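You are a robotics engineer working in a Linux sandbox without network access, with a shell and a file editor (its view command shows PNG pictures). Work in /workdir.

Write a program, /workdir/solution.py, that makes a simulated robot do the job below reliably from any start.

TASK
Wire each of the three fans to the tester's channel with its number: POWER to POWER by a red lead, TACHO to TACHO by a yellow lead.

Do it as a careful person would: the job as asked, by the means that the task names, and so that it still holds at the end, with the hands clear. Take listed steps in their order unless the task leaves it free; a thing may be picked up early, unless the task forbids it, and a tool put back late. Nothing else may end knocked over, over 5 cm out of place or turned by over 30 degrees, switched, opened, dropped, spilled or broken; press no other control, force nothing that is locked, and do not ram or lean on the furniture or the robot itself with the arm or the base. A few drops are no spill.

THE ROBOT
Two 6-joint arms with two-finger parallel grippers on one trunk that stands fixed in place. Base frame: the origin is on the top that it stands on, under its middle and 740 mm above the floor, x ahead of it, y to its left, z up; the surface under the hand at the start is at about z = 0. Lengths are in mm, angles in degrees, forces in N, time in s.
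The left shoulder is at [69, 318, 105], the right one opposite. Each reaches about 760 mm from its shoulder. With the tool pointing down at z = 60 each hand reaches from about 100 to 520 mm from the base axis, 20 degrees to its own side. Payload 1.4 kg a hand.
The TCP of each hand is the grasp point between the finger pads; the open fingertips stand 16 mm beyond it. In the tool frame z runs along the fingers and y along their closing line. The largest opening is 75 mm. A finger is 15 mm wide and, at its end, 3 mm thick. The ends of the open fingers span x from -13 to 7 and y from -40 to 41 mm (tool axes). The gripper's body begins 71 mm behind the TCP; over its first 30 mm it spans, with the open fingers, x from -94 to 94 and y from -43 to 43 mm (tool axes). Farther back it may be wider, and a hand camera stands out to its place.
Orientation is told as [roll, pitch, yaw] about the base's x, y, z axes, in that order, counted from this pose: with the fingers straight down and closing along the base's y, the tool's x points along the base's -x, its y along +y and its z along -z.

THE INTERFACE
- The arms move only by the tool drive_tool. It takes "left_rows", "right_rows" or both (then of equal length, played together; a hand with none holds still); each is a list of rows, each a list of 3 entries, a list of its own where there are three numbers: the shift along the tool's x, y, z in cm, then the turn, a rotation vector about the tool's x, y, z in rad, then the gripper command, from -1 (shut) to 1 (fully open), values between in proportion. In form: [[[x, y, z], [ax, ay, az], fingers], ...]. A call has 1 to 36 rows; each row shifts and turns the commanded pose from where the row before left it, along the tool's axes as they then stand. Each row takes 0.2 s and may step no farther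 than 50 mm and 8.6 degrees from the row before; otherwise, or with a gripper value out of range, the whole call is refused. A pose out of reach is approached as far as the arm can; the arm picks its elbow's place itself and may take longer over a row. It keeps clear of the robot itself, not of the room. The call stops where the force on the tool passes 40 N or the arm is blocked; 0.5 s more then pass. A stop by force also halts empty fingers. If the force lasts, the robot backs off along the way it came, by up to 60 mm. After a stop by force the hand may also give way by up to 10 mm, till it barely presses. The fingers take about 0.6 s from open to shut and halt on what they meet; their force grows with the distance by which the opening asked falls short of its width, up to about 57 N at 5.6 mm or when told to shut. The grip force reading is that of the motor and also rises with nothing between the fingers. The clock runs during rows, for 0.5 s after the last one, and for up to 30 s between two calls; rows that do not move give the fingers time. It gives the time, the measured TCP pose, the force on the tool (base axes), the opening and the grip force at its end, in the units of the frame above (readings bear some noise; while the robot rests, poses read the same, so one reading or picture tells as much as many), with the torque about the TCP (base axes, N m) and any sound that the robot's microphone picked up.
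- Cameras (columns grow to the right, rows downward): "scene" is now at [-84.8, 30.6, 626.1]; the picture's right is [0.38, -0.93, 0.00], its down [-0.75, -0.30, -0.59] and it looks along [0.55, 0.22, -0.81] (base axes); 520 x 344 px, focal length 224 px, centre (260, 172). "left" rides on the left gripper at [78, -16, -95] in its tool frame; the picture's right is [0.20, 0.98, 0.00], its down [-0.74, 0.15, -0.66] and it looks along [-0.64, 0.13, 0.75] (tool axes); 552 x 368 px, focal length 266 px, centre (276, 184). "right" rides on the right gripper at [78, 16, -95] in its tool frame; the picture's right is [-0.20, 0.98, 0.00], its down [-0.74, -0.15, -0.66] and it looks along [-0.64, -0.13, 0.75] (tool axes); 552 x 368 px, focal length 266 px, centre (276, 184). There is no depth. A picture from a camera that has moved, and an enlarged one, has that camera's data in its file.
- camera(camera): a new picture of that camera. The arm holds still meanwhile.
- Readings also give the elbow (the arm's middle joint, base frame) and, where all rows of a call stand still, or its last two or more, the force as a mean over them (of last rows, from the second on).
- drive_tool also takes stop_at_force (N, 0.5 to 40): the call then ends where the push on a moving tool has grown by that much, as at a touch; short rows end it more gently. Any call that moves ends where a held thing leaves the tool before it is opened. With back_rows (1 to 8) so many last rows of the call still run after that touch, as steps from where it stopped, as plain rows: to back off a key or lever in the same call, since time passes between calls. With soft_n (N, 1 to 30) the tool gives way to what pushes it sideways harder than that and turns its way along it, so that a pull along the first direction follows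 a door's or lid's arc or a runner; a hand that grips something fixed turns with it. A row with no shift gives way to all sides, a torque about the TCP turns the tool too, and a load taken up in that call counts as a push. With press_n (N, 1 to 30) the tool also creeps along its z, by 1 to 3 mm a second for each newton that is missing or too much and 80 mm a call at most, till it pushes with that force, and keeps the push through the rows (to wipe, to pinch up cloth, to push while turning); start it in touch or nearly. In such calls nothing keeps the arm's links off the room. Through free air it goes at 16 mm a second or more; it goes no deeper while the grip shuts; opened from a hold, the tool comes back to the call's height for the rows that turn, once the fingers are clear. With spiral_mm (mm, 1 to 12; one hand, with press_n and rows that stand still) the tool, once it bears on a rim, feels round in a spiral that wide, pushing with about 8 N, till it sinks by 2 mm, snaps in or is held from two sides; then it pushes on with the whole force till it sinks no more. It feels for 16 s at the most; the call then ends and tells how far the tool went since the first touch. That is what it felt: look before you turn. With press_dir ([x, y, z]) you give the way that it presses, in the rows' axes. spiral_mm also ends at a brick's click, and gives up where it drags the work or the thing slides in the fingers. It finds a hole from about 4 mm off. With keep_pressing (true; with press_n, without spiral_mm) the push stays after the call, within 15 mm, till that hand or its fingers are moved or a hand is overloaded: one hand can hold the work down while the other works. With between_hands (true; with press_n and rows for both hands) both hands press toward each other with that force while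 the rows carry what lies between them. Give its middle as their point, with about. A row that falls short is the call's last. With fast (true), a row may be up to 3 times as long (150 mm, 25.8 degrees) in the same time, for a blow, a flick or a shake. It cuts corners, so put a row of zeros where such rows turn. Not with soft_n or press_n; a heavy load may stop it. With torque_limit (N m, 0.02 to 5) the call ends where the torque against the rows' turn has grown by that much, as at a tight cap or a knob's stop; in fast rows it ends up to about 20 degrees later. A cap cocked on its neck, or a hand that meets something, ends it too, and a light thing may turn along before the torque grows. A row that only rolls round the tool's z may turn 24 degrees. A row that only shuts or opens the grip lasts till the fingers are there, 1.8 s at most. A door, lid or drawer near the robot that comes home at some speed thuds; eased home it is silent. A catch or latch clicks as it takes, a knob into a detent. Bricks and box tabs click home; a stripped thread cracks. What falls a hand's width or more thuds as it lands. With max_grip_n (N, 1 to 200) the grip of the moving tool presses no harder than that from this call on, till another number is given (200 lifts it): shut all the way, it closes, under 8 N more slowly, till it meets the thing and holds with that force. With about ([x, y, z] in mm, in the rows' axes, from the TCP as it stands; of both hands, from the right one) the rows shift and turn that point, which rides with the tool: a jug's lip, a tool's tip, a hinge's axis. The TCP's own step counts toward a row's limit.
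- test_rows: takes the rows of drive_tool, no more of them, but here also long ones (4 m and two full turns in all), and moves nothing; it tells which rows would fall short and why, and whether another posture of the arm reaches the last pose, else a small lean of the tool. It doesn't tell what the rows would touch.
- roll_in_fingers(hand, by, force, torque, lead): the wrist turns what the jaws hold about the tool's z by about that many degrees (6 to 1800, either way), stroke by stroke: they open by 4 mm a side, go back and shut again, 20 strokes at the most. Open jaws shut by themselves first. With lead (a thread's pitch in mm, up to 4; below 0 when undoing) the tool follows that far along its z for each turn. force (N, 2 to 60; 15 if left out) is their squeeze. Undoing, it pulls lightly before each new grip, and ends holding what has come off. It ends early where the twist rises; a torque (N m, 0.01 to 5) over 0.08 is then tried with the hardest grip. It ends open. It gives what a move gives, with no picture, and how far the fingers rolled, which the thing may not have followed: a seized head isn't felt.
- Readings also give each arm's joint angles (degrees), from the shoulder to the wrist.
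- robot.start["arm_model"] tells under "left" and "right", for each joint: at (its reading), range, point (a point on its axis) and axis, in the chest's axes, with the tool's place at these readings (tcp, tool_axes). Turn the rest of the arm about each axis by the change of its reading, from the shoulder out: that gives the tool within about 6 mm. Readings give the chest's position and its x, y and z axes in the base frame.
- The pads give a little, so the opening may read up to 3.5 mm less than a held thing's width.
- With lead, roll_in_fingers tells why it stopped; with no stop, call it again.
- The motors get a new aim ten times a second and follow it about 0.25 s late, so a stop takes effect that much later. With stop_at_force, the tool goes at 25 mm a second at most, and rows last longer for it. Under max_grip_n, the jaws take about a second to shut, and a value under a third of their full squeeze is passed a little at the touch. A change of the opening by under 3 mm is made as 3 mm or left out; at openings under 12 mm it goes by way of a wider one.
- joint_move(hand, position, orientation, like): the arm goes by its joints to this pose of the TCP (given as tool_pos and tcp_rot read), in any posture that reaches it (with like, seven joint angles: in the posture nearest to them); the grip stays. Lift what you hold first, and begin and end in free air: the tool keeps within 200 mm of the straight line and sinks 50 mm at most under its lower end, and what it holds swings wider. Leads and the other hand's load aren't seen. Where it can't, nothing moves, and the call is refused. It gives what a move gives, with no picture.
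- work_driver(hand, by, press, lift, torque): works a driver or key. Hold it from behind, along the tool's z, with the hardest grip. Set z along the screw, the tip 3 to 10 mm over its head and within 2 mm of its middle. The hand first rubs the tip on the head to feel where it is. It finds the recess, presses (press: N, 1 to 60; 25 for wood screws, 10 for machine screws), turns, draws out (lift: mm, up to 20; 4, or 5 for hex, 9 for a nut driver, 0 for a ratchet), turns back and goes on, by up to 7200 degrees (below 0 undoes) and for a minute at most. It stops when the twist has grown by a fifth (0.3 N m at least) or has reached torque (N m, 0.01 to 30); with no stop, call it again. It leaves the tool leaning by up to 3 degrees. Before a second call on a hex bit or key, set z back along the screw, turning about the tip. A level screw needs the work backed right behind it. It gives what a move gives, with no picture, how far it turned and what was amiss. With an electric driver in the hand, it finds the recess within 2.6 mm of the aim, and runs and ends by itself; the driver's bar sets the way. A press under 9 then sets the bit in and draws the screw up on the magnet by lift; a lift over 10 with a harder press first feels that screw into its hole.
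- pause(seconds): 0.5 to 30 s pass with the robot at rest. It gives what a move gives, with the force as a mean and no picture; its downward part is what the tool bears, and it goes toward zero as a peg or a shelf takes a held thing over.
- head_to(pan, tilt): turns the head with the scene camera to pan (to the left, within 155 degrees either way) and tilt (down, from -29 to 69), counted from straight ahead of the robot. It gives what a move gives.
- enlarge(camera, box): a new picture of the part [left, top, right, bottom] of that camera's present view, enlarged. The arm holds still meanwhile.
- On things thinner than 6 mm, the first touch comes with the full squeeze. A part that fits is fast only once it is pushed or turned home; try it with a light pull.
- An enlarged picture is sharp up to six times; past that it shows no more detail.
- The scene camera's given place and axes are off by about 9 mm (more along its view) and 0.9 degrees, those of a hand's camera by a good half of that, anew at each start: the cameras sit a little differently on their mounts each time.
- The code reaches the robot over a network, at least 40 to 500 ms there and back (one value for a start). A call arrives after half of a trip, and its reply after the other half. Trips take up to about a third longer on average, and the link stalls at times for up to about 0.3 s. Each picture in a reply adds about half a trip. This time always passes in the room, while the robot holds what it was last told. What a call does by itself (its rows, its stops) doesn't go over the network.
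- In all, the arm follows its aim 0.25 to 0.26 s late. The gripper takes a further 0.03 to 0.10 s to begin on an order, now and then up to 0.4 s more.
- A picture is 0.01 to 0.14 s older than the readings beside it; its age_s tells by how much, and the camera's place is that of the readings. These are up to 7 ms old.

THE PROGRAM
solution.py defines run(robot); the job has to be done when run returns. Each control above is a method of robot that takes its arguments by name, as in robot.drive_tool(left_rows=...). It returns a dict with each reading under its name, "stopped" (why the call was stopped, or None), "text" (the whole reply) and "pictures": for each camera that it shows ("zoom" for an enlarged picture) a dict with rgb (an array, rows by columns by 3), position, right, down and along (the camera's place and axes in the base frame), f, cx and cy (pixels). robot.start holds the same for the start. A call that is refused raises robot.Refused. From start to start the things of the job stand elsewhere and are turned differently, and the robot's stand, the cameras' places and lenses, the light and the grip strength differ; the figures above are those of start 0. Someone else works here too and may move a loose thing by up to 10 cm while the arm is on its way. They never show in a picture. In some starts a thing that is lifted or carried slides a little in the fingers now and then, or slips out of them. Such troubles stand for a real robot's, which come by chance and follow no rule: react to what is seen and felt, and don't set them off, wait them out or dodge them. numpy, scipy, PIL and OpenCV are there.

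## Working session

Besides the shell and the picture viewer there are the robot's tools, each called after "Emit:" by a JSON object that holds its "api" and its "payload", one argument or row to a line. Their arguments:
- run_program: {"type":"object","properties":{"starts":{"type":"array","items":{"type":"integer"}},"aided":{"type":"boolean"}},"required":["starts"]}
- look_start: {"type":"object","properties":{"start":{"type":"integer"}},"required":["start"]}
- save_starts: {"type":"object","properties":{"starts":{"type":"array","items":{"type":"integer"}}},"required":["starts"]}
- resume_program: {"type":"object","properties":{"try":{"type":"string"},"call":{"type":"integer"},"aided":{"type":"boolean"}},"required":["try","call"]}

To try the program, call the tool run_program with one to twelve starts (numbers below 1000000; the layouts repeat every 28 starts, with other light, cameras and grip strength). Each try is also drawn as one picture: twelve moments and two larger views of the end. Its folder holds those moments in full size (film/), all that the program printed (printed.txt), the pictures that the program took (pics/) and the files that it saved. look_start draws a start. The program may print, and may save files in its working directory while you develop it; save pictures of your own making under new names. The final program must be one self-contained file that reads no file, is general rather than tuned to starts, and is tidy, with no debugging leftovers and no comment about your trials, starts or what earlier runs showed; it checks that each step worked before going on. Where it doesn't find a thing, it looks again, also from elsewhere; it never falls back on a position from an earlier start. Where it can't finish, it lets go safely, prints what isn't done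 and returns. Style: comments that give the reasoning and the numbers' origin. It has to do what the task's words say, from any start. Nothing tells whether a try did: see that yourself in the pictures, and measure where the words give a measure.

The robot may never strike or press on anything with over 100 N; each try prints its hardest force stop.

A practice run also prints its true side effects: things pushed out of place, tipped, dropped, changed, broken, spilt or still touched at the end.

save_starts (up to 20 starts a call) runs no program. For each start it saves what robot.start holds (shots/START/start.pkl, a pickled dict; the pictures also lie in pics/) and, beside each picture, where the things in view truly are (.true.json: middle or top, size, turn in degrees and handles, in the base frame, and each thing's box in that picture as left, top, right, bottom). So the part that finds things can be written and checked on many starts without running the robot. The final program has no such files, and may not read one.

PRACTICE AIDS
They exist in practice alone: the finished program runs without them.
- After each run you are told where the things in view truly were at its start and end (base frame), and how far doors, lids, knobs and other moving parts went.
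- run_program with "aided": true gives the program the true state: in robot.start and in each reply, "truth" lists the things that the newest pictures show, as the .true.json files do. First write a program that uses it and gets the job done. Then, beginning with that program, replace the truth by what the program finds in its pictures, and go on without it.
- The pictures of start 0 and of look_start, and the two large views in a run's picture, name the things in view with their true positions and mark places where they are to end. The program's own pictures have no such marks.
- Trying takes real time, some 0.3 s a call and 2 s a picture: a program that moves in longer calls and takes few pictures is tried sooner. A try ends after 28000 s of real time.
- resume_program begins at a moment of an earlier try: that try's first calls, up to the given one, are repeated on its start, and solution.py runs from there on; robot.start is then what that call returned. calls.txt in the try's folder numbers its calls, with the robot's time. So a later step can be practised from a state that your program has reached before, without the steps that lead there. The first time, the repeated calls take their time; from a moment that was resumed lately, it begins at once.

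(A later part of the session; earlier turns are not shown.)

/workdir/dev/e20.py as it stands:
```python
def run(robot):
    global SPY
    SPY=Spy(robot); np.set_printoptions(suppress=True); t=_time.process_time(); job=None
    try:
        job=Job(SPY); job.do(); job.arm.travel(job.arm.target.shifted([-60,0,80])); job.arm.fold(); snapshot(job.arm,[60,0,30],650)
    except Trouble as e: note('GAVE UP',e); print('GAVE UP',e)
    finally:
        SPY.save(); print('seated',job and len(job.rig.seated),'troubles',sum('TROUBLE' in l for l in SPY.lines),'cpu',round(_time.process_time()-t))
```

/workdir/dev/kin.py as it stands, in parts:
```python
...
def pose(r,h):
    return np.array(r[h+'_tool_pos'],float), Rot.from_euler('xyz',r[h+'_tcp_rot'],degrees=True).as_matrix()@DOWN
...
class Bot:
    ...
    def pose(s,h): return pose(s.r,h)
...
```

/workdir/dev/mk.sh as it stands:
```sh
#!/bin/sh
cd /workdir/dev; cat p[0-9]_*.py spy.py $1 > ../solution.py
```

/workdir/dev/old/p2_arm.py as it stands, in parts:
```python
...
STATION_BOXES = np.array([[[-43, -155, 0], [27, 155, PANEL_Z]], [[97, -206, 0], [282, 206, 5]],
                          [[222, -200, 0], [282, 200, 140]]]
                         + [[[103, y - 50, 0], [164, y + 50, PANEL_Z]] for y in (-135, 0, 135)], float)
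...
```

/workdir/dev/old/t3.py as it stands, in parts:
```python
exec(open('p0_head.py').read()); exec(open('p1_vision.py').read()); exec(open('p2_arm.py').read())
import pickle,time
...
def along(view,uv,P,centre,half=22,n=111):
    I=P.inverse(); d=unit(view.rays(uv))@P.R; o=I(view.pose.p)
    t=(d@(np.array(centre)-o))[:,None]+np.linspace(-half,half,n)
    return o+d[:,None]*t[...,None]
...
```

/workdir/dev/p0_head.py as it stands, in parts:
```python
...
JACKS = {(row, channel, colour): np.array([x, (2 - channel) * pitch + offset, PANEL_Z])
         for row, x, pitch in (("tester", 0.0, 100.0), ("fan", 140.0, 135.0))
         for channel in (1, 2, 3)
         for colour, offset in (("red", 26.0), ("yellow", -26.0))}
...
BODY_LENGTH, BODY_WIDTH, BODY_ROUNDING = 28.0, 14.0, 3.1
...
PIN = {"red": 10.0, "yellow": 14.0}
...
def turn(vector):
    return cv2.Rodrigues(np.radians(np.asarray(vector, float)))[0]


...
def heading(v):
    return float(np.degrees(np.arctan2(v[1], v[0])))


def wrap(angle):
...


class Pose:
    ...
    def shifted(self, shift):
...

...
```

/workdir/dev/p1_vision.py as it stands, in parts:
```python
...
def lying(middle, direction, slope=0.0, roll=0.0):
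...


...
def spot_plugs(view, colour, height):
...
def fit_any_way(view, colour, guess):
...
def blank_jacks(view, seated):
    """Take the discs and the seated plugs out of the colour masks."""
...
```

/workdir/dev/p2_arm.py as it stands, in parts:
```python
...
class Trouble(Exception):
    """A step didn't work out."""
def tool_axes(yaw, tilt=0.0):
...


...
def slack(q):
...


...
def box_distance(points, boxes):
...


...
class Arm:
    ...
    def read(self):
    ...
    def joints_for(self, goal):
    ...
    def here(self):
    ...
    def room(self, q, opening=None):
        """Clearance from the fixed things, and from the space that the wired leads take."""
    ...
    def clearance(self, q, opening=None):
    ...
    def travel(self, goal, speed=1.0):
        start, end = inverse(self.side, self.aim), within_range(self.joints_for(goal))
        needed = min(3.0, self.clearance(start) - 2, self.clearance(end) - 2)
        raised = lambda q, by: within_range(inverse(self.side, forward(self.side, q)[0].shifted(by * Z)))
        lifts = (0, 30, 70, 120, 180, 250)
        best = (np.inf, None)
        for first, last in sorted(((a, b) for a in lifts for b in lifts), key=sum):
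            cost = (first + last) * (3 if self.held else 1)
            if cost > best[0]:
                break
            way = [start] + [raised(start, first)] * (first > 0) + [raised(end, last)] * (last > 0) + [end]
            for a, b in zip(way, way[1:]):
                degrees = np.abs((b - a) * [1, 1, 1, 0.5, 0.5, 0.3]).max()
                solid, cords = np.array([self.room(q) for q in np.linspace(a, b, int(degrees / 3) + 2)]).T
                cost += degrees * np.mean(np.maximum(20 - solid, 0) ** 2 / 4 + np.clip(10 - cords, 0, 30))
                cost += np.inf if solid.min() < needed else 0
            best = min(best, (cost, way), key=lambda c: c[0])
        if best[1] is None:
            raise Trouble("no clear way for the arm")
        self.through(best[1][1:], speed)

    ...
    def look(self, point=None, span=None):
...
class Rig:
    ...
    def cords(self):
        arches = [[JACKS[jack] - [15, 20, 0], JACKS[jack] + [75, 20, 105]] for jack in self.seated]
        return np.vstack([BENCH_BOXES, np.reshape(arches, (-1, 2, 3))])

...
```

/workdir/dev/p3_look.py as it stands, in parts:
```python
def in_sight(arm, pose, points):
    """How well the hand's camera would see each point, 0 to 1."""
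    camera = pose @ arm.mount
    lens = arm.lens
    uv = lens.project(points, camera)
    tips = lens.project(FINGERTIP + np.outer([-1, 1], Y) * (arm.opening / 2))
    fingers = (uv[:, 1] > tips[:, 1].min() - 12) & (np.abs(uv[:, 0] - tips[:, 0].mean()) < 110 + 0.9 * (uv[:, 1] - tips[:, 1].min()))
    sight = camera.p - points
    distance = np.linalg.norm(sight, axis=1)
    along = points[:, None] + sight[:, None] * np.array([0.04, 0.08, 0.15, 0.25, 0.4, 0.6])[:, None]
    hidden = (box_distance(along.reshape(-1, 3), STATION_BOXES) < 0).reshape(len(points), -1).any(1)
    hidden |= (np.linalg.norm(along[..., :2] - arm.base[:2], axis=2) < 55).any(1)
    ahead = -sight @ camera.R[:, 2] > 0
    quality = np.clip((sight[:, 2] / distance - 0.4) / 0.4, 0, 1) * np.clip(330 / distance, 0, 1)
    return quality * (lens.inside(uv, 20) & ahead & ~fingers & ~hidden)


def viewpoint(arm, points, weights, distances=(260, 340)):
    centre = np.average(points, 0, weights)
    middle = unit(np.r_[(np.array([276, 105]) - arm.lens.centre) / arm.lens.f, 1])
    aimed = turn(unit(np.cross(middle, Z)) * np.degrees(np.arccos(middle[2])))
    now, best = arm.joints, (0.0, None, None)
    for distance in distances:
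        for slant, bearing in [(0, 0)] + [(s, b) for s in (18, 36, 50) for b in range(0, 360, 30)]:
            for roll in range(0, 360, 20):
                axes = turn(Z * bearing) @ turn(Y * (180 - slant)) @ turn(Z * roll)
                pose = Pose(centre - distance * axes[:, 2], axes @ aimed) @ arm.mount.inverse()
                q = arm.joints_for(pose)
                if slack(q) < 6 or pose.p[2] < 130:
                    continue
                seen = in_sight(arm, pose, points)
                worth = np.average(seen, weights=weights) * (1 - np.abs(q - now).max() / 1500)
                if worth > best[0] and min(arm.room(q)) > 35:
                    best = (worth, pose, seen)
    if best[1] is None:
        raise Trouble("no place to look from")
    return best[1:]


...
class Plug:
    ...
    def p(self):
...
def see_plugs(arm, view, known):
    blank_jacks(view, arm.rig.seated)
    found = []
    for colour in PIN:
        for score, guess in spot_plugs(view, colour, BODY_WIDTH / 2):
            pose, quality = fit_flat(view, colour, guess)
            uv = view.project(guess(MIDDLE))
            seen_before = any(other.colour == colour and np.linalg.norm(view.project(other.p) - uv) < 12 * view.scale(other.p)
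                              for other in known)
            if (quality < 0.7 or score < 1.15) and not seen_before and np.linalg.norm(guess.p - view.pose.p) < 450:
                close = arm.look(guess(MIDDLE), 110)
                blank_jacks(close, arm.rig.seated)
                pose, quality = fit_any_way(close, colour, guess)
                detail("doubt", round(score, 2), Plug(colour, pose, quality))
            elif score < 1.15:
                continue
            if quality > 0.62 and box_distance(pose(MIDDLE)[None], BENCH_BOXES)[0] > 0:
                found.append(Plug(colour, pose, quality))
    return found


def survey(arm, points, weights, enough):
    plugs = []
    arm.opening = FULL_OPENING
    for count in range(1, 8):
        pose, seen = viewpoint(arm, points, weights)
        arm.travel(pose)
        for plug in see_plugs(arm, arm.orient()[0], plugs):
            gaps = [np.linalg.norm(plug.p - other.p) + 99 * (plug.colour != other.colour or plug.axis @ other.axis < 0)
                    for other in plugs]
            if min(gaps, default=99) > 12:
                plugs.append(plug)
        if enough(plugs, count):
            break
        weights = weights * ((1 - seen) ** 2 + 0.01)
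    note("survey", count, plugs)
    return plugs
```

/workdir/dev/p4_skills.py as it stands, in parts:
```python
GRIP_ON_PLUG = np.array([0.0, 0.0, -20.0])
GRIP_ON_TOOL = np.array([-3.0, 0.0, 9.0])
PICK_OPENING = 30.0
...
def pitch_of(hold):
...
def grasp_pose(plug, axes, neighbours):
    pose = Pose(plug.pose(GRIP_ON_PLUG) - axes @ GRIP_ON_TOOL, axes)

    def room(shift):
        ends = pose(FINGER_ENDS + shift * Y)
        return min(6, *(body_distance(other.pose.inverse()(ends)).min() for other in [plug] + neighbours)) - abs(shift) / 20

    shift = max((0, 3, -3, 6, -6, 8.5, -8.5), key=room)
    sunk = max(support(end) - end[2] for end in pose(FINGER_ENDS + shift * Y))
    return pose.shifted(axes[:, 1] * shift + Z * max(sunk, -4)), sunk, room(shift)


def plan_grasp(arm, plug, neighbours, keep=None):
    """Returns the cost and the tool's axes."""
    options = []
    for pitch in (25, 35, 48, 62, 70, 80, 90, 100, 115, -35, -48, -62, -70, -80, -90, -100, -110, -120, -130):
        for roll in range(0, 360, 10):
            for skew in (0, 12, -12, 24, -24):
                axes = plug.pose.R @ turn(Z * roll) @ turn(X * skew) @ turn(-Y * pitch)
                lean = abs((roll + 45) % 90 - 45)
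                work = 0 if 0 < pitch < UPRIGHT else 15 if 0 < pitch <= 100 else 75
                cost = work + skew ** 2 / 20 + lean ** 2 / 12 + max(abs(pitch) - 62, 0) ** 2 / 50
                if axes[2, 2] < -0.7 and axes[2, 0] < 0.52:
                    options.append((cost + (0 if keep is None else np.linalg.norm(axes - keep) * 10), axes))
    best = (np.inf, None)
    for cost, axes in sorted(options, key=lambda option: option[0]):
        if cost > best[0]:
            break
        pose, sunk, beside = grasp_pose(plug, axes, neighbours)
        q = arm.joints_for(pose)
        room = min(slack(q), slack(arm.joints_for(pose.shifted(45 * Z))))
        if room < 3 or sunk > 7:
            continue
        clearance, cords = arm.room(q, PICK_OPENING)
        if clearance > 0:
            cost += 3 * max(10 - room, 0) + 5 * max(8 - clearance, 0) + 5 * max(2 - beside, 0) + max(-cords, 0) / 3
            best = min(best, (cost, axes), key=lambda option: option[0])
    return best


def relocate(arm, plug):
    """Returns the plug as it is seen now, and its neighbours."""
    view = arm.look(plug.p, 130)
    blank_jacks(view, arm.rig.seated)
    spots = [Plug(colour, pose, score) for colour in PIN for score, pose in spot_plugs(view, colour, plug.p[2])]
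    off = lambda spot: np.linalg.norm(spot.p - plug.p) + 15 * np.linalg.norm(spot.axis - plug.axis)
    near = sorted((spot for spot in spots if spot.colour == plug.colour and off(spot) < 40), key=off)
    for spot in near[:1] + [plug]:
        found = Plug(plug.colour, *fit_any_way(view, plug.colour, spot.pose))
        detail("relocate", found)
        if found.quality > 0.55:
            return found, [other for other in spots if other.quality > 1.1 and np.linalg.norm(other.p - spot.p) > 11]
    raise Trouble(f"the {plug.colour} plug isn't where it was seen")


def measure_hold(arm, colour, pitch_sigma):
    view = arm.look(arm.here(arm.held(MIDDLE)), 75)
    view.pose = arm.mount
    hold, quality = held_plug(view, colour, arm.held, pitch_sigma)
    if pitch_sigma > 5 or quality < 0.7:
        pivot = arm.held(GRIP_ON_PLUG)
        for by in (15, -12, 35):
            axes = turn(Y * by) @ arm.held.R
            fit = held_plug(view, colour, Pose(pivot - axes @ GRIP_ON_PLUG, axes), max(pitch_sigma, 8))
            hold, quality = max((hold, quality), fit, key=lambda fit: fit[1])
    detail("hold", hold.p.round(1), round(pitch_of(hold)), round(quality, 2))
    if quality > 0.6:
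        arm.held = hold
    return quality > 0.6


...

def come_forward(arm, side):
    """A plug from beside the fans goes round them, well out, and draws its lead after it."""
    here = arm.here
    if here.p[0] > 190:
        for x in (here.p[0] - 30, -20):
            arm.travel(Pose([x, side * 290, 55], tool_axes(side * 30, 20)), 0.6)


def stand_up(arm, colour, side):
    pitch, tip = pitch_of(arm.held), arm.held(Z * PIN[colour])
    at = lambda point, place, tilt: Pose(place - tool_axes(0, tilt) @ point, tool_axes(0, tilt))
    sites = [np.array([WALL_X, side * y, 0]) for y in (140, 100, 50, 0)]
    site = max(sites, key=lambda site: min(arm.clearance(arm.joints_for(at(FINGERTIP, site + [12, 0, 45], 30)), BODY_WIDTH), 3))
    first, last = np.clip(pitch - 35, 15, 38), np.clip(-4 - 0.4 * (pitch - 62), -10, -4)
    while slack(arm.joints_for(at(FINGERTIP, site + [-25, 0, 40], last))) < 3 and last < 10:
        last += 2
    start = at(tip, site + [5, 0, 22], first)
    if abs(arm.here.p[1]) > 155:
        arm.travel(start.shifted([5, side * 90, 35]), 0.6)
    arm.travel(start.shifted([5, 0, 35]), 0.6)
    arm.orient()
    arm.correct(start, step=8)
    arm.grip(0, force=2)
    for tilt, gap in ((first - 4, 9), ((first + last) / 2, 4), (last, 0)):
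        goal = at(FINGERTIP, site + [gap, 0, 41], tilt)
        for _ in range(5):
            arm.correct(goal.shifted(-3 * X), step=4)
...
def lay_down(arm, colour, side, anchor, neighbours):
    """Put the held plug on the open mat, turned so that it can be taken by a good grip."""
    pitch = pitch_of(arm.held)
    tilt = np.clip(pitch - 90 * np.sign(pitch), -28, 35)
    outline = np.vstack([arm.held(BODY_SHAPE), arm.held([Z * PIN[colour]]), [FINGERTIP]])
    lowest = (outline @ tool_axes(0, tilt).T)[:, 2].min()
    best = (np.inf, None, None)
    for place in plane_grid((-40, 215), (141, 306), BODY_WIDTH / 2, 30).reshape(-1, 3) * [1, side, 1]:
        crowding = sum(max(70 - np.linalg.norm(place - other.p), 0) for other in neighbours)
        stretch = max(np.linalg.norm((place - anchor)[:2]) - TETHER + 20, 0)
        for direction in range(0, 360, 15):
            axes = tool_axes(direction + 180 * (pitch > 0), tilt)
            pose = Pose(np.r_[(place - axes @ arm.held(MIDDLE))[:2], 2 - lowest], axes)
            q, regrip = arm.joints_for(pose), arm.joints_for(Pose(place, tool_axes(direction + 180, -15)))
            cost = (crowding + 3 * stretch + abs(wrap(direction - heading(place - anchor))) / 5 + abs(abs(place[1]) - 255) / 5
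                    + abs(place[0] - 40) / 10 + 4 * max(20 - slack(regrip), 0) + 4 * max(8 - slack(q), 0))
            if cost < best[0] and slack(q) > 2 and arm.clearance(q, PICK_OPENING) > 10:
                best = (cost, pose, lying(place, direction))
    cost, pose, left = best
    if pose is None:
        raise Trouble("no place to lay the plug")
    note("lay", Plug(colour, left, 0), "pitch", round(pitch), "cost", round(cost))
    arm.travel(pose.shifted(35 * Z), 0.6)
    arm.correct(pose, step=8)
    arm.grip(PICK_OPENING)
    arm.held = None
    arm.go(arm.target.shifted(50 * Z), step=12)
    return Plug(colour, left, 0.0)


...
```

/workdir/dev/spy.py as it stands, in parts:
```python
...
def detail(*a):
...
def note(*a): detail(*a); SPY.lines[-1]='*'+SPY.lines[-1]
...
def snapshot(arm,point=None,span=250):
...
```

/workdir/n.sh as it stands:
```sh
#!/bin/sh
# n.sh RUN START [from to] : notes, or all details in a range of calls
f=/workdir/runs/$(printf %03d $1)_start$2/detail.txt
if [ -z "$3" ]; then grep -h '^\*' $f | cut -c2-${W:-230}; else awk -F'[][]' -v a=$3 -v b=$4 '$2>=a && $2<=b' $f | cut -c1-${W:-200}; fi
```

View /workdir/view/a.png

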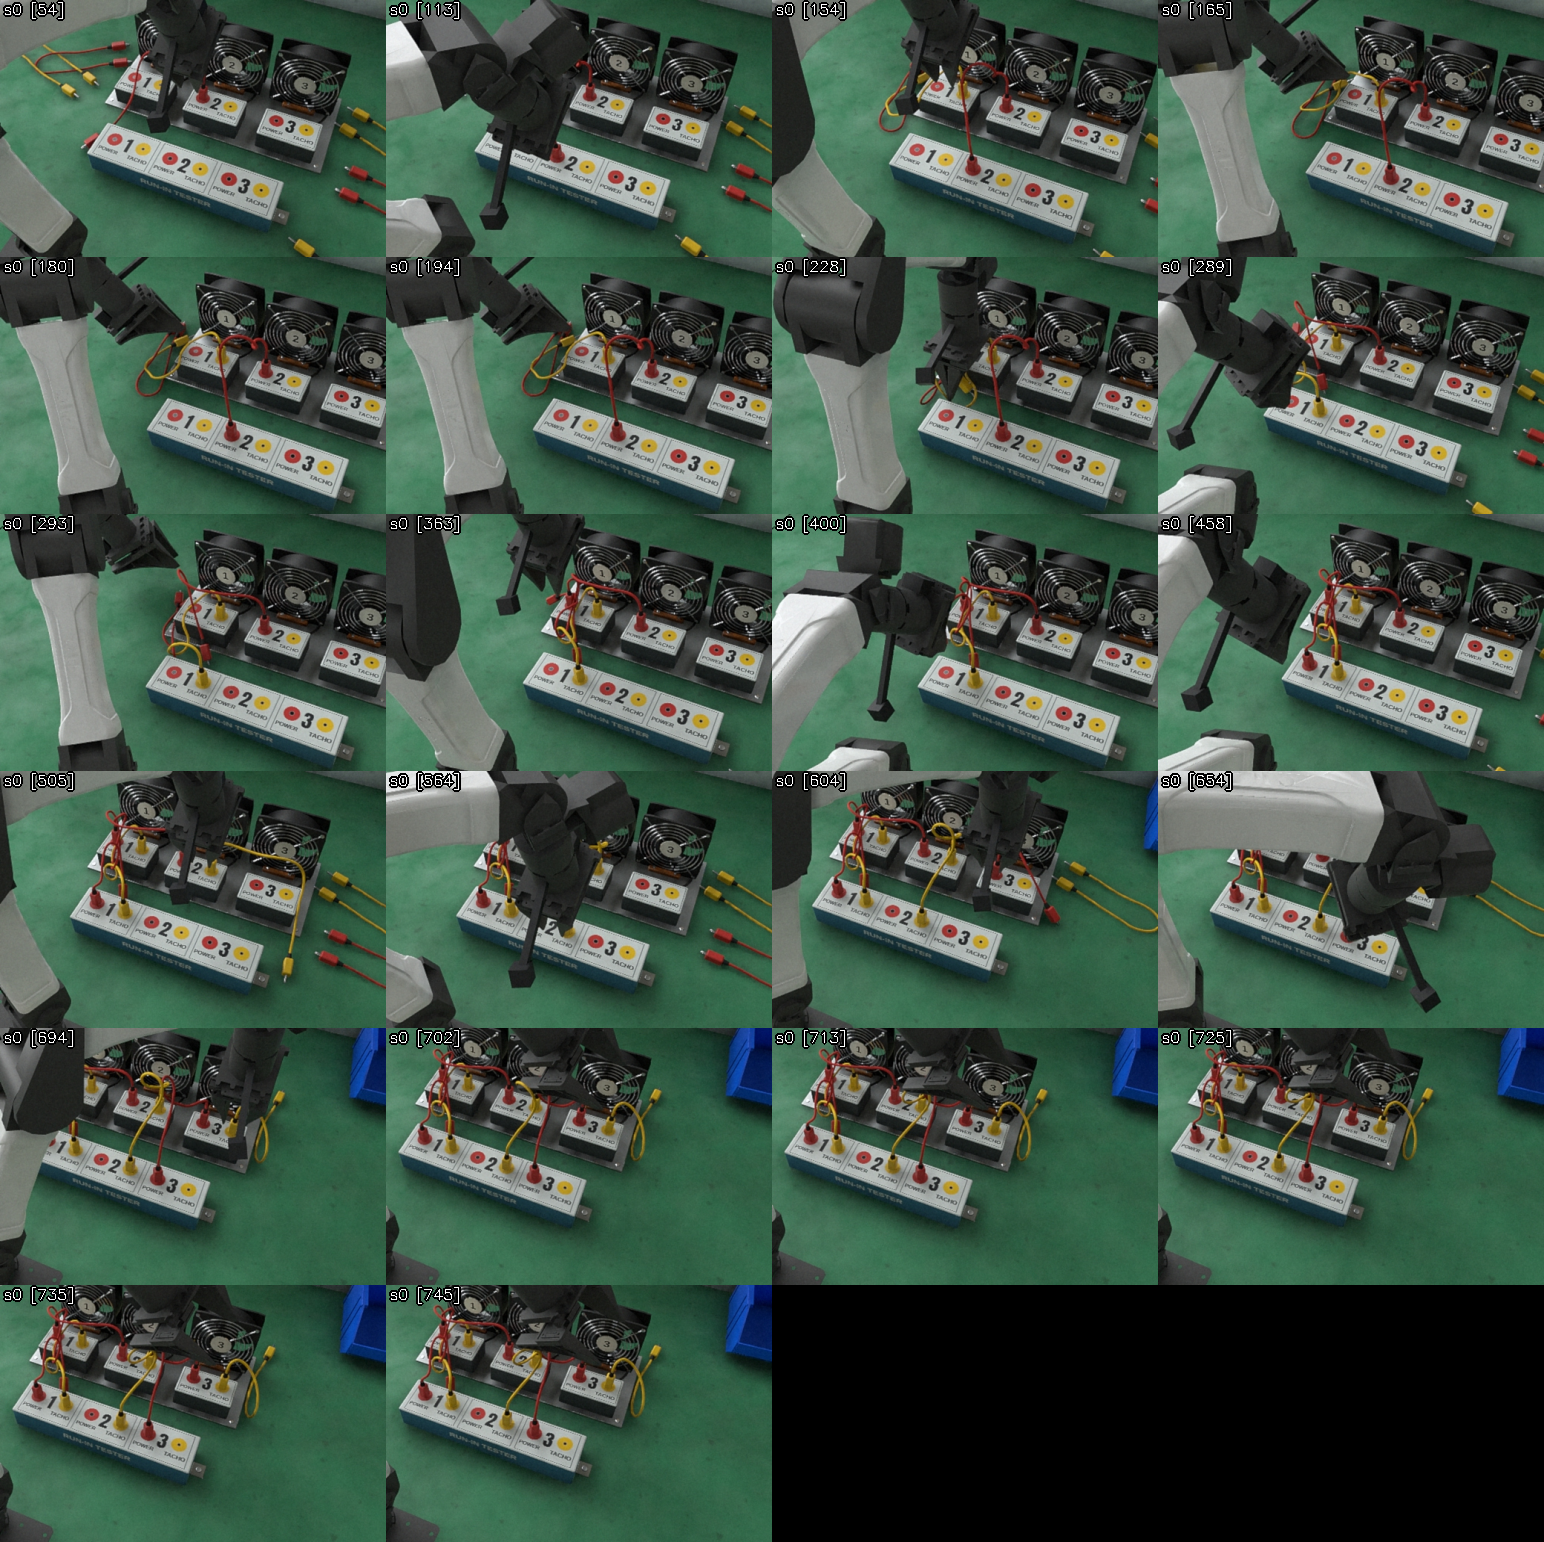

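```bash
cd /workdir; ./n.sh 23 3 133 142; python3 ls.py 23 3:135,137,139,143 0:231,242,244,246 4 0.7
```

```text
[133] drive r t284.0 [ 44. 202.  60.] yaw 69 tilt -20 F[-6.2, -8.0, -2.8] w29.8   
[134] drive r t285.3 [ 44. 203.  60.] yaw 69 tilt -20 F[-0.2, -1.4, -0.4] w29.8   
[135] relocate y(52,195,11)@-111q81
*[135] grasp y(52,195,11)@-111q81 yaw 69 tilt/lean [-10.   1.] cost 24
[136] drive r t288.0 [ 52. 198.  38.] yaw 69 tilt -11 F[1.6, 2.2, -0.2] w29.8   
[137] relocate y(52,194,11)@-111q79
[138] drive r t289.8 [ 54. 197.  38.] yaw 69 tilt -10 F[-0.9, -0.3, 0.1] w29.8   
[139] relocate y(52,194,11)@-111q82
[140] drive r t292.3 [ 57. 200.  32.] yaw 69 tilt -10 F[4.4, 3.7, 11.2] w29.6   
*[141] drive r t294.9 [ 54. 197.  35.] yaw 69 tilt -10 F[-0.1, -0.7, 0.1] w0.0 {'max_grip_n': 20} stopped in row 1 (right hand): the held thing left the tool; the commanded pose is now the measured on
[142] drive r t297.1 [ 55. 197.  73.] yaw 69 tilt -10 F[0.4, 0.2, -0.4] w0.0   
*[142] TROUBLE missed the yellow plug
8
```

View /workdir/view/a.png

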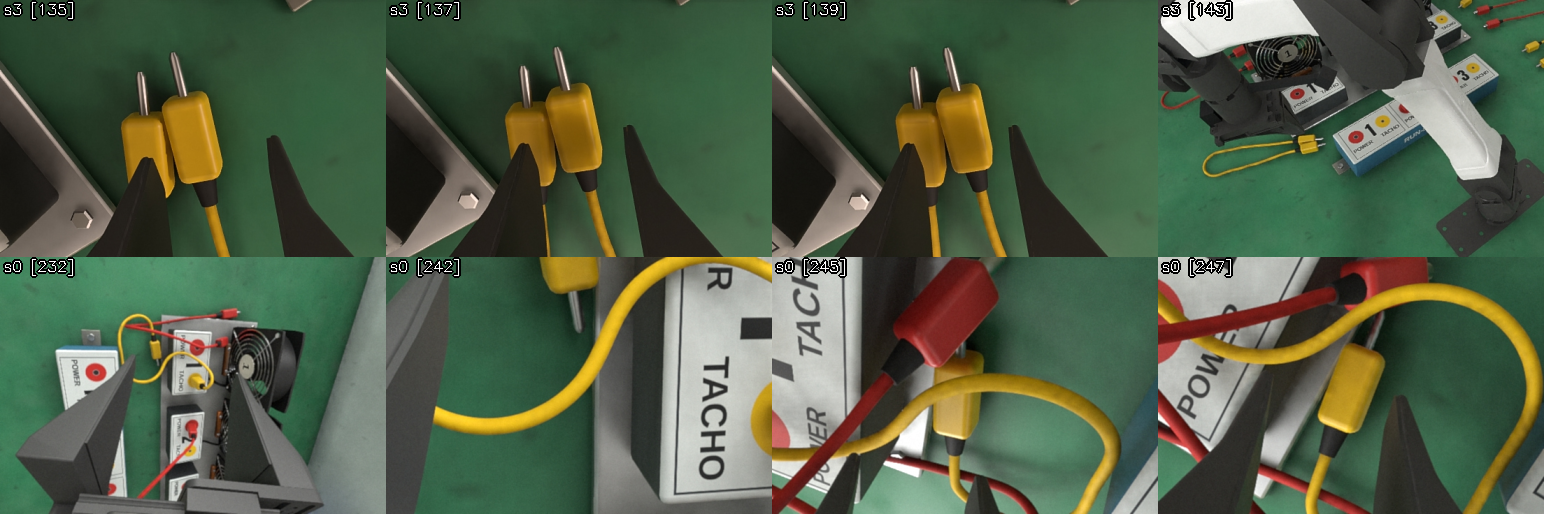

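```bash
cd /workdir/dev; python3 - <<'EOF'
s=open('p2_arm.py').read()
s=s.replace('''        arches = [[JACKS[jack] - [15, 20, 0], JACKS[jack] + [75, 20, 105]] for jack in self.seated]
''','''        arches = [np.sort([place - [20, 25 * np.sign(place[1]), 0], place + [90, 90 * np.sign(place[1]), 120]], 0)
                  for place in map(JACKS.get, self.seated)]
''')
s=s.replace("cost = (first + last) * (3 if self.held else 1)","cost = (first + last) * (4 if self.held else 0.4)")
open('p2_arm.py','w').write(s)

s=open('p4_skills.py').read()
a=s.index('def come_forward'); b=s.index('def stand_up')
s=s[:a]+'''def unfitness(arm, place, direction, neighbours):
    """How bad a place on the mat is for a plug that is to be picked up again."""
    q = arm.joints_for(Pose(place + 3 * Z, tool_axes(direction + 180, -15)))
    leads = [other.p - np.outer([-10, 20, 50, 80, 110, 140], other.axis) for other in neighbours]
    crowding = sum(max(60 - np.linalg.norm(lead - place, axis=1).min(), 0) for lead in leads)
    return crowding + 4 * max(20 - slack(q), 0) + 2 * max(25 - arm.clearance(q, PICK_OPENING), 0)


def aloft(arm, point, height):
    """The pose in which the lead hangs down over that point."""
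    bearing = heading(point - arm.base)
    poses = [Pose(np.r_[point[:2], height] - turn(Z * bearing) @ X * 50, tool_axes(bearing, tilt)) for tilt in (45, 55, 65, 75)]
    return max(poses, key=lambda pose: min(slack(arm.joints_for(pose)), 10))


def draw_out(arm, jack, side, neighbours):
    """Lift the whole lead off the bench, and let its other end down where it will be easy to pick up."""
    beyond = lambda direction, distance: (JACKS[jack] + turn(Z * direction) @ X * distance) * [1, 1, 0] + Z * BODY_WIDTH / 2

    def cost(direction):
        q = arm.joints_for(aloft(arm, beyond(direction, 300), 230))
        return (unfitness(arm, beyond(direction, 250), direction, neighbours) + abs(abs(direction) - 120) / 3
                + 4 * max(40 - arm.clearance(q), 0))

    direction = min(side * np.arange(85, 141, 5), key=cost)
    x, y, _ = arm.here.p
    note("draw out to", beyond(direction, 250).round(), direction, round(cost(direction)))
    arm.travel(aloft(arm, np.array([min(x, 240), side * max(side * y, 280), 0]), 330), 0.6)
    snapshot(arm, [60, side * 250, 130], 800)
    arm.travel(aloft(arm, beyond(direction, 310), 330), 0.6)
    snapshot(arm, [60, side * 250, 130], 800)
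    arm.travel(aloft(arm, beyond(direction, 290), 220), 0.4)
    snapshot(arm, [60, side * 250, 130], 800)


'''+s[b:]
s=s.replace('''    if abs(arm.here.p[1]) > 155:
''','''    if abs(arm.here.p[1]) > 155 and arm.here.p[2] < 150:
''')
s=s.replace('''        crowding = sum(max(70 - np.linalg.norm(place - other.p), 0) for other in neighbours)
        stretch''','''        stretch''')
a=s.index("            q, regrip = "); b=s.index("    cost, pose, left = best")
s=s[:a]+'''            q = arm.joints_for(pose)
            cost = (3 * stretch + abs(wrap(direction - heading(place - anchor))) / 5 + abs(abs(place[1]) - 275) / 5
                    + abs(place[0] - 20) / 10 + 4 * max(8 - slack(q), 0))
            if cost < best[0] and slack(q) > 2 and arm.clearance(q, PICK_OPENING) > 10:
                cost += unfitness(arm, place, direction, neighbours)
                best = min(best, (cost, pose, lying(place, direction)), key=lambda option: option[0])
'''+s[b:]
s=s.replace("max(-cords, 0) / 3","max(-cords, 0) / 1.5")
a=s.index('def relocate'); b=s.index('def measure_hold')
s=s[:a]+'''def relocate(arm, plug, neighbours):
    """Returns the plug as it is seen now, and its neighbours."""
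    view = arm.look(plug.p, 130)
    blank_jacks(view, arm.rig.seated)
    spots = [Plug(colour, pose, score) for colour in PIN for score, pose in spot_plugs(view, colour, plug.p[2])]
    off = lambda spot: np.linalg.norm(spot.p - plug.p) + 15 * np.linalg.norm(spot.axis - plug.axis)
    near = sorted((spot for spot in spots if spot.colour == plug.colour and off(spot) < 40), key=off)
    for spot in near[:1] + [plug]:
        found = Plug(plug.colour, *fit_any_way(view, plug.colour, spot.pose))
        detail("relocate", found)
        if found.quality > 0.55:
            seen = [Plug(other.colour, other.pose.shifted(found.p - spot.p), other.quality) for other in spots
                    if other.quality > 1.1 and np.linalg.norm(other.p - spot.p) > 11]
            known = [Plug(other.colour, other.pose.shifted(found.p - plug.p), other.quality) for other in neighbours]
            return found, seen + [other for other in known if all(np.linalg.norm(other.p - new.p) > 11 for new in seen)]
    raise Trouble(f"the {plug.colour} plug isn't where it was seen")


'''+s[b:]
s=s.replace("relocate(arm, plug)\n","relocate(arm, plug, neighbours)\n")
s=s.replace("    pose = Pose(plug.pose(GRIP_ON_PLUG) - axes @ GRIP_ON_TOOL, axes)\n","    pose = Pose(plug.pose(GRIP_ON_PLUG) - axes @ GRIP_ON_TOOL, axes)\n    neighbours = [other for other in neighbours if np.linalg.norm(other.p - plug.p) < 50]\n")
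open('p4_skills.py','w').write(s)

s=open('p5_job.py').read()
s=s.replace('''            come_forward(arm, side)
''','''            if jack[0] == "fan" and 0 < pitch_of(arm.held) < 110:
                draw_out(arm, jack, side, others[:2 * len(self.spares)])
''')
open('p5_job.py','w').write(s)

s=open('p3_look.py').read()
s=s.replace('''            gaps = [np.linalg.norm(plug.p - other.p) + 99 * (plug.colour != other.colour or plug.axis @ other.axis < 0)
                    for other in plugs]
            if min(gaps, default=99) > 12:
                plugs.append(plug)
''','''            same = [other for other in plugs if other.colour == plug.colour and np.linalg.norm(plug.p - other.p) < 12]
            plugs = [other for other in plugs if other not in same] + [max(same + [plug], key=lambda p: p.quality)]
''')
s=s.replace('''                              for other in known)''','''                              for other in known if other.quality > 0.85)''')
s=s.replace("min(arm.room(q)) > 35","min(arm.room(q)) > 30")
s=s.replace('''np.array([0.04, 0.08, 0.15, 0.25, 0.4, 0.6])[:, None]
    hidden = (box_distance(along.reshape(-1, 3), STATION_BOXES) < 0).reshape(len(points), -1).any(1)''','''np.array([0.08, 0.15, 0.25, 0.35, 0.5])[:, None]
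    hidden = (box_distance(along.reshape(-1, 3), STATION_BOXES) < 8).reshape(len(points), -1).any(1)''')
open('p3_look.py','w').write(s)
EOF
sh mk.sh e20.py
```

```text
(no output)
```

Emit:
{"api": "run_program", "payload": {
  "starts": [0,3],
  "aided": true
}}

```text
start 0: the program ran to its end; ended at 1602 s after 811 calls; force stops 0; side effects: none; picture: runs/024_start0/film.png
truly, at the start (base frame, mm): red test lead middle [261.0, 489.0, 3.0]; red plug middle [183.0, 420.0, 7.0], turned -115.0 degrees; red plug middle [223.0, 393.0, 7.0], turned -114.0 degrees; red test lead middle [355.0, -164.0, 3.0]; red plug middle [345.0, -62.0, 7.0], turned -94.0 degrees; red plug middle [393.0, -68.0, 7.0], turned -81.0 degrees; red test lead middle [441.0, 520.0, 4.0]; red plug middle [475.0, 422.0, 7.0], turned -154.0 degrees; red plug middle [517.0, 450.0, 7.0], turned -96.0 degrees; yellow test lead middle [178.0, -107.0, 3.0]; yellow plug middle [184.0, -2.0, 7.0], turned -105.0 degrees; yellow plug middle [230.0, -16.0, 7.0], turned -113.0 degrees; yellow test lead middle [424.0, 562.0, 4.0]; yellow plug middle [364.0, 476.0, 7.0], turned -108.0 degrees; yellow plug middle [412.0, 455.0, 7.0], turned -38.0 degrees; yellow test lead middle [468.0, -138.0, 3.0]
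truly, at the end (base frame, mm): red test lead middle [362.0, 261.0, 96.0]; red plug middle [417.0, 221.0, 60.0], turned 179.0 degrees; red plug middle [277.0, 221.0, 60.0], turned -1.0 degrees; red test lead middle [364.0, 92.0, 119.0]; red plug middle [417.0, 86.0, 60.0], turned -10.0 degrees; red plug middle [278.0, 121.0, 60.0], turned -92.0 degrees; red test lead middle [365.0, 365.0, 100.0]; red plug middle [418.0, 356.0, 60.0], turned 1.0 degrees; red plug middle [277.0, 321.0, 59.0], turned -10.0 degrees; yellow test lead middle [359.0, 145.0, 59.0]; yellow plug middle [417.0, 169.0, 57.0], turned 92.0 degrees; yellow plug middle [277.0, 169.0, 57.0], turned -90.0 degrees; yellow test lead middle [377.0, 309.0, 78.0]; yellow plug middle [418.0, 304.0, 57.0], turned -170.0 degrees; yellow plug middle [277.0, 269.0, 57.0], turned -11.0 degrees; yellow test lead middle [382.0, 44.0, 80.0]
seated 12 troubles 4 cpu 62

start 3: the program ran to its end; ended at 462 s after 309 calls; force stops 0; side effects: none; picture: runs/024_start3/film.png
truly, at the start (base frame, mm): red test lead middle [216.0, 22.0, 3.0]; red plug middle [198.0, -80.0, 7.0], turned -76.0 degrees; red plug middle [246.0, -77.0, 7.0], turned -76.0 degrees; red test lead middle [371.0, -676.0, 3.0]; red plug middle [373.0, -573.0, 7.0], turned -101.0 degrees; red plug middle [420.0, -585.0, 7.0], turned -88.0 degrees; red test lead middle [587.0, -13.0, 3.0]; yellow test lead middle [237.0, -688.0, 3.0]; yellow plug middle [225.0, -584.0, 7.0], turned -95.0 degrees; yellow plug middle [273.0, -590.0, 7.0], turned -103.0 degrees; yellow test lead middle [377.0, -16.0, 3.0]; yellow plug middle [301.0, -89.0, 7.0], turned -117.0 degrees; yellow plug middle [341.0, -115.0, 7.0],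 turned -133.0 degrees; yellow test lead middle [505.0, -668.0, 3.0]; yellow plug middle [463.0, -571.0, 7.0], turned -78.0 degrees; yellow plug middle [510.0, -563.0, 7.0], turned -86.0 degrees
truly, at the end (base frame, mm): red test lead middle [364.0, -239.0, 97.0]; red plug middle [417.0, -279.0, 59.0], turned -180.0 degrees; red plug middle [277.0, -279.0, 59.0], turned 0.0 degrees; red plug middle [373.0, -573.0, 7.0], turned -101.0 degrees; red plug middle [420.0, -585.0, 7.0], turned -88.0 degrees; red test lead middle [587.0, -13.0, 3.0]; red plug middle [573.0, -116.0, 7.0], turned -74.0 degrees; red plug middle [621.0, -111.0, 7.0], turned -73.0 degrees; yellow test lead middle [237.0, -688.0, 3.0]; yellow test lead middle [380.0, -204.0, 81.0]; yellow plug middle [417.0, -196.0, 57.0], turned -169.0 degrees; yellow plug middle [277.0, -231.0, 57.0], turned -99.0 degrees; yellow plug middle [463.0, -571.0, 7.0], turned -78.0 degrees; yellow plug middle [510.0, -563.0, 7.0], turned -86.0 degrees
GAVE UP the red lead of fan 1 isn't plugged in
seated 4 troubles 5 cpu 35
```

```bash
cd /workdir; ./n.sh 24 0 | grep -v "push.*True"; echo; ./n.sh 24 3| grep -v "push.*True"
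```

```text
[13] survey 2 [r(-54,198,7)@-124q98, r(241,255,6)@-55q100, r(197,227,7)@-59q100, r(-94,225,7)@-125q100, y(135,262,9)@-111q100, y(88,284,9)@-109q100]
[16] grasp r(-93,223,9)@-124q87 yaw 55 tilt/lean [-20.  -1.] cost 17
[24] draw out to [ 15. 243.   7.] 120 51
[53] insert ('fan', 2, 'red') yaw 0 tip [ 0.1 -0.6  5.8] 0.2 224 -> [ 4.6 -0.9 -1.9] []
[64] insert ('fan', 2, 'red') yaw 0 tip [-0.3 -0.2  5.1] 0.1 223 -> [  1.7   0.1 -10.8] ['snap']
[87] survey 3 [r(198,227,7)@-59q100, r(44,227,6)@149q95, r(241,255,6)@-57q100, y(136,262,7)@-111q97, y(87,285,7)@-110q100]
[90] grasp r(46,226,9)@149q92 yaw -31 tilt/lean [-9. -1.] cost 22
[123] insert ('tester', 2, 'red') yaw 0 tip [ 0.2 -0.2  2.3] 0.2 461 -> [ 0.4 -0.3 -9.8] ['snap']
[128] grasp y(86,284,9)@-109q93 yaw 71 tilt/lean [-10.  -0.] cost 24
[136] draw out to [ 15. 326.   7.] 120 0
[164] insert ('fan', 1, 'yellow') yaw 10 tip [-0.2 -0.4  5.5] 0.3 148 -> [  1.3   0.4 -10.9] []
[177] insert ('fan', 1, 'yellow') yaw 10 tip [-0.3 -0.3  1.4] 0.4 143 -> [  1.3   0.4 -14.8] ['snap']
[195] survey 1 [r(195,218,8)@-34q96, y(49,310,8)@134q100]
[197] grasp y(46,312,8)@135q96 yaw -46 tilt/lean [-20.  -1.] cost 19
[230] insert ('tester', 1, 'yellow') yaw -10 tip [ 0.1 -0.4  2.6] 0.2 397 -> [  0.8  -0.  -14.5] ['snap']
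[236] TROUBLE the red plug isn't where it was seen
[252] survey 1 [r(198,216,8)@-34q91, r(205,240,7)@-3q100]
[255] TROUBLE the red plug isn't where it was seen
[269] survey 1 [r(197,216,8)@-33q89, r(205,240,7)@-4q100]
[272] grasp r(193,218,7)@-37q55 yaw 137 tilt/lean [-30.  12.] cost 33
[280] draw out to [ 15. 378.   7.] 120 0
[309] insert ('fan', 1, 'red') yaw 0 tip [0.  0.1 5. ] 0.4 81 -> [ 0.6 -0.3 -9.6] ['snap']
[332] survey 2 [r(78,344,6)@136q96]
[335] grasp r(76,344,7)@136q92 yaw -32 tilt/lean [-10.  -1.] cost 30
[370] insert ('tester', 1, 'red') yaw -10 tip [0.5 0.2 4.1] 0.2 327 -> [ 0.7  0.2 -9.8] ['snap']
[378] survey 2 [y(-47,-213,8)@73q96, r(116,-264,6)@83q95, r(68,-258,6)@83q95, y(199,-230,10)@72q100, y(-92,-198,7)@73q96, y(245,-245,9)@72q100]
[380] grasp y(-94,-195,6)@73q94 yaw -107 tilt/lean [-10.  -0.] cost 22
[388] draw out to [ -21. -218.    7.] -130 66
[416] insert ('fan', 2, 'yellow') yaw 0 tip [-0.1  0.5  5.6] 0.4 217 -> [  1.    0.1 -11.1] []
[429] insert ('fan', 2, 'yellow') yaw 0 tip [-0.5  0.6  1.1] 0.5 203 -> [  1.6  -0.1 -11.2] []
[440] insert ('fan', 2, 'yellow') yaw 0 tip [0.2 0.2 3.2] 0.3 203 -> [  1.    0.1 -11.1] []
[441] TROUBLE the plug doesn't go into ('fan', 2, 'yellow')
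[443] lay y(-10,-275,7)@-150q0 pitch 16 cost 4
[458] survey 3 [r(69,-258,7)@82q77, y(244,-244,10)@72q100, y(-2,-186,8)@174q100, r(117,-263,5)@82q77, y(198,-229,10)@71q100, y(-1,-270,19)@-144/s33r-41q92]
[462] grasp y(0,-293,16)@153/s26r-32q85 yaw -42 tilt/lean [  1. -29.] cost 19
[470] draw out to [ -21. -218.    7.] -130 66
[485] drive l t967.8 [  41. -141.   48.] yaw -1 tilt -8 F[-0.4, 0.4, 0.1] w1.0  stopped in row 6 (left hand): the held thing left the tool; the commanded pose is now the measured one 
[485] TROUBLE the arm was stopped
[497] survey 3 [y(244,-245,10)@72q98, r(69,-256,7)@82q100, r(94,-274,7)@100q100, y(17,-209,9)@-105q100, y(59,-147,9)@177q99, y(199,-230,10)@71q100]
[499] grasp y(60,-147,15)@178/s-21r3q65 yaw -3 tilt/lean [4. 3.] cost 141
[507] draw out to [ -21. -218.    7.] -130 66
[536] insert ('fan', 2, 'yellow') yaw 10 tip [ 0.5 -0.5  5.8] 0.2 193 -> [ -0.9  -0.2 -13. ] ['snap']
[549] survey 3 [r(94,-274,7)@100q93, y(244,-244,10)@72q100, y(9,-189,9)@-122q100, y(199,-229,10)@72q100, r(69,-258,7)@82q92]
[551] grasp y(6,-191,9)@-123q97 yaw -122 tilt/lean [ 9. -0.] cost 88
[559] lay y(20,-215,7)@30q0 pitch -80 cost 54
[567] grasp y(19,-216,9)@-6q100 yaw -176 tilt/lean [-29.  -3.] cost 28
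[604] insert ('tester', 2, 'yellow') yaw 0 tip [-0.5  0.2  2.2] 0.2 377 -> [  0.7  -0.4 -13.7] ['snap']
[609] grasp r(66,-260,9)@82q90 yaw -98 tilt/lean [ 1. 10.] cost 39
[617] draw out to [ -37. -286.    7.] -135 11
[645] insert ('fan', 3, 'red') yaw -10 tip [-0.1 -0.1  2. ] 0.6 158 -> [ 0.6 -0.1 -9.9] ['snap']
[659] survey 1 [r(53,-227,6)@-152q98, y(244,-245,9)@72q100, y(199,-230,8)@70q100]
[661] grasp r(52,-228,8)@-152q90 yaw 28 tilt/lean [-0.  1.] cost 39
[696] insert ('tester', 3, 'red') yaw 0 tip [-0.2  0.2  3.3] 0.4 359 -> [-0.   0.1 -9.6] ['snap']
[702] grasp y(198,-232,9)@71q83 yaw -117 tilt/lean [-13.  20.] cost 97
[710] draw out to [ -52. -322.    7.] -140 10
[742] insert ('fan', 3, 'yellow') yaw 0 tip [-0.5 -0.5  2.7] 0.2 141 -> [ -0.4  -0.2 -10.1] []
[753] insert ('fan', 3, 'yellow') yaw 0 tip [-0.7 -0.3  4.5] 0.3 145 -> [ -0.6  -0.2 -13.1] ['snap']
[769] survey 1 [y(40,-228,8)@-154q100]
[771] grasp y(39,-229,8)@-153q92 yaw 27 tilt/lean [-0. -0.] cost 47
[805] insert ('tester', 3, 'yellow') yaw 10 tip [ 0.3 -0.3  3.4] 0.3 318 -> [ -1.1  -0.5 -12.5] ['snap']

[18] survey 3 [r(-31,229,4)@-86q91, r(344,194,7)@-84q100, r(297,189,10)@-98/s-37r-22q69, r(-80,226,6)@-87q100, y(66,192,6)@-124q100, y(25,218,6)@-125q100]
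[21] grasp r(-81,228,11)@-86q93 yaw 95 tilt/lean [-20.   1.] cost 17
[29] draw out to [-21. 218.   7.] 130 85
[60] insert ('fan', 2, 'red') yaw 0 tip [ 0.2 -0.2  2.1] 0.4 225 -> [  0.9  -0.2 -10.6] ['snap']
[94] survey 3 [r(143,-282,6)@78q91, y(65,192,7)@-123q100, r(15,212,7)@135q97, y(44,204,6)@-109q88]
[96] grasp r(18,213,10)@135q90 yaw -33 tilt/lean [-8.  1.] cost 29
[131] insert ('tester', 2, 'red') yaw 0 tip [0.6 0.3 3. ] 0.3 459 -> [  0.6  -0.1 -10.3] ['snap']
[136] grasp y(43,206,9)@-109q92 yaw 71 tilt/lean [-10.   1.] cost 22
[144] draw out to [-21. 301.   7.] 130 3
[180] insert ('fan', 1, 'yellow') yaw 10 tip [0.4 0.3 2.2] 0.4 157 -> [  0.4  -0.2 -14.1] ['snap']
[196] survey 1 [r(344,194,7)@-84q100, r(296,189,7)@-85q68, y(54,238,9)@145q100]
[198] grasp y(52,239,8)@146q93 yaw -34 tilt/lean [0. 1.] cost 36
[233] insert ('tester', 1, 'yellow') yaw -10 tip [ 0.2 -0.6  1.8] 0.3 405 -> [  0.5  -0.2 -14.1] ['snap']
[236] TROUBLE no clear way for the arm
[252] survey 1 [r(344,194,7)@-84q100, r(297,189,7)@-84q73]
[252] TROUBLE no way to grip the red plug
[269] survey 1 [r(345,194,7)@-84q100, r(297,189,7)@-84q75, r(143,-283,5)@77q89]
[269] TROUBLE no way to grip the red plug
[287] survey 1 [r(344,194,7)@-84q100, r(297,189,6)@-84q76, r(144,-283,5)@77q86, y(43,-7,6)@170/s-25r38q72]
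[287] TROUBLE no way to grip the red plug
[306] survey 1 [r(345,194,7)@-84q100, r(297,190,6)@-84q76, r(143,-283,5)@76q89]
[306] TROUBLE no way to grip the red plug
[309] GAVE UP the red lead of fan 1 isn't plugged in
```

```bash
cd /workdir; python3 ls.py 24 0:26,28,30,69,138,140,142,182,282,286,318,811 3:31,33,35,239 4 0.7
```

```text
16
```

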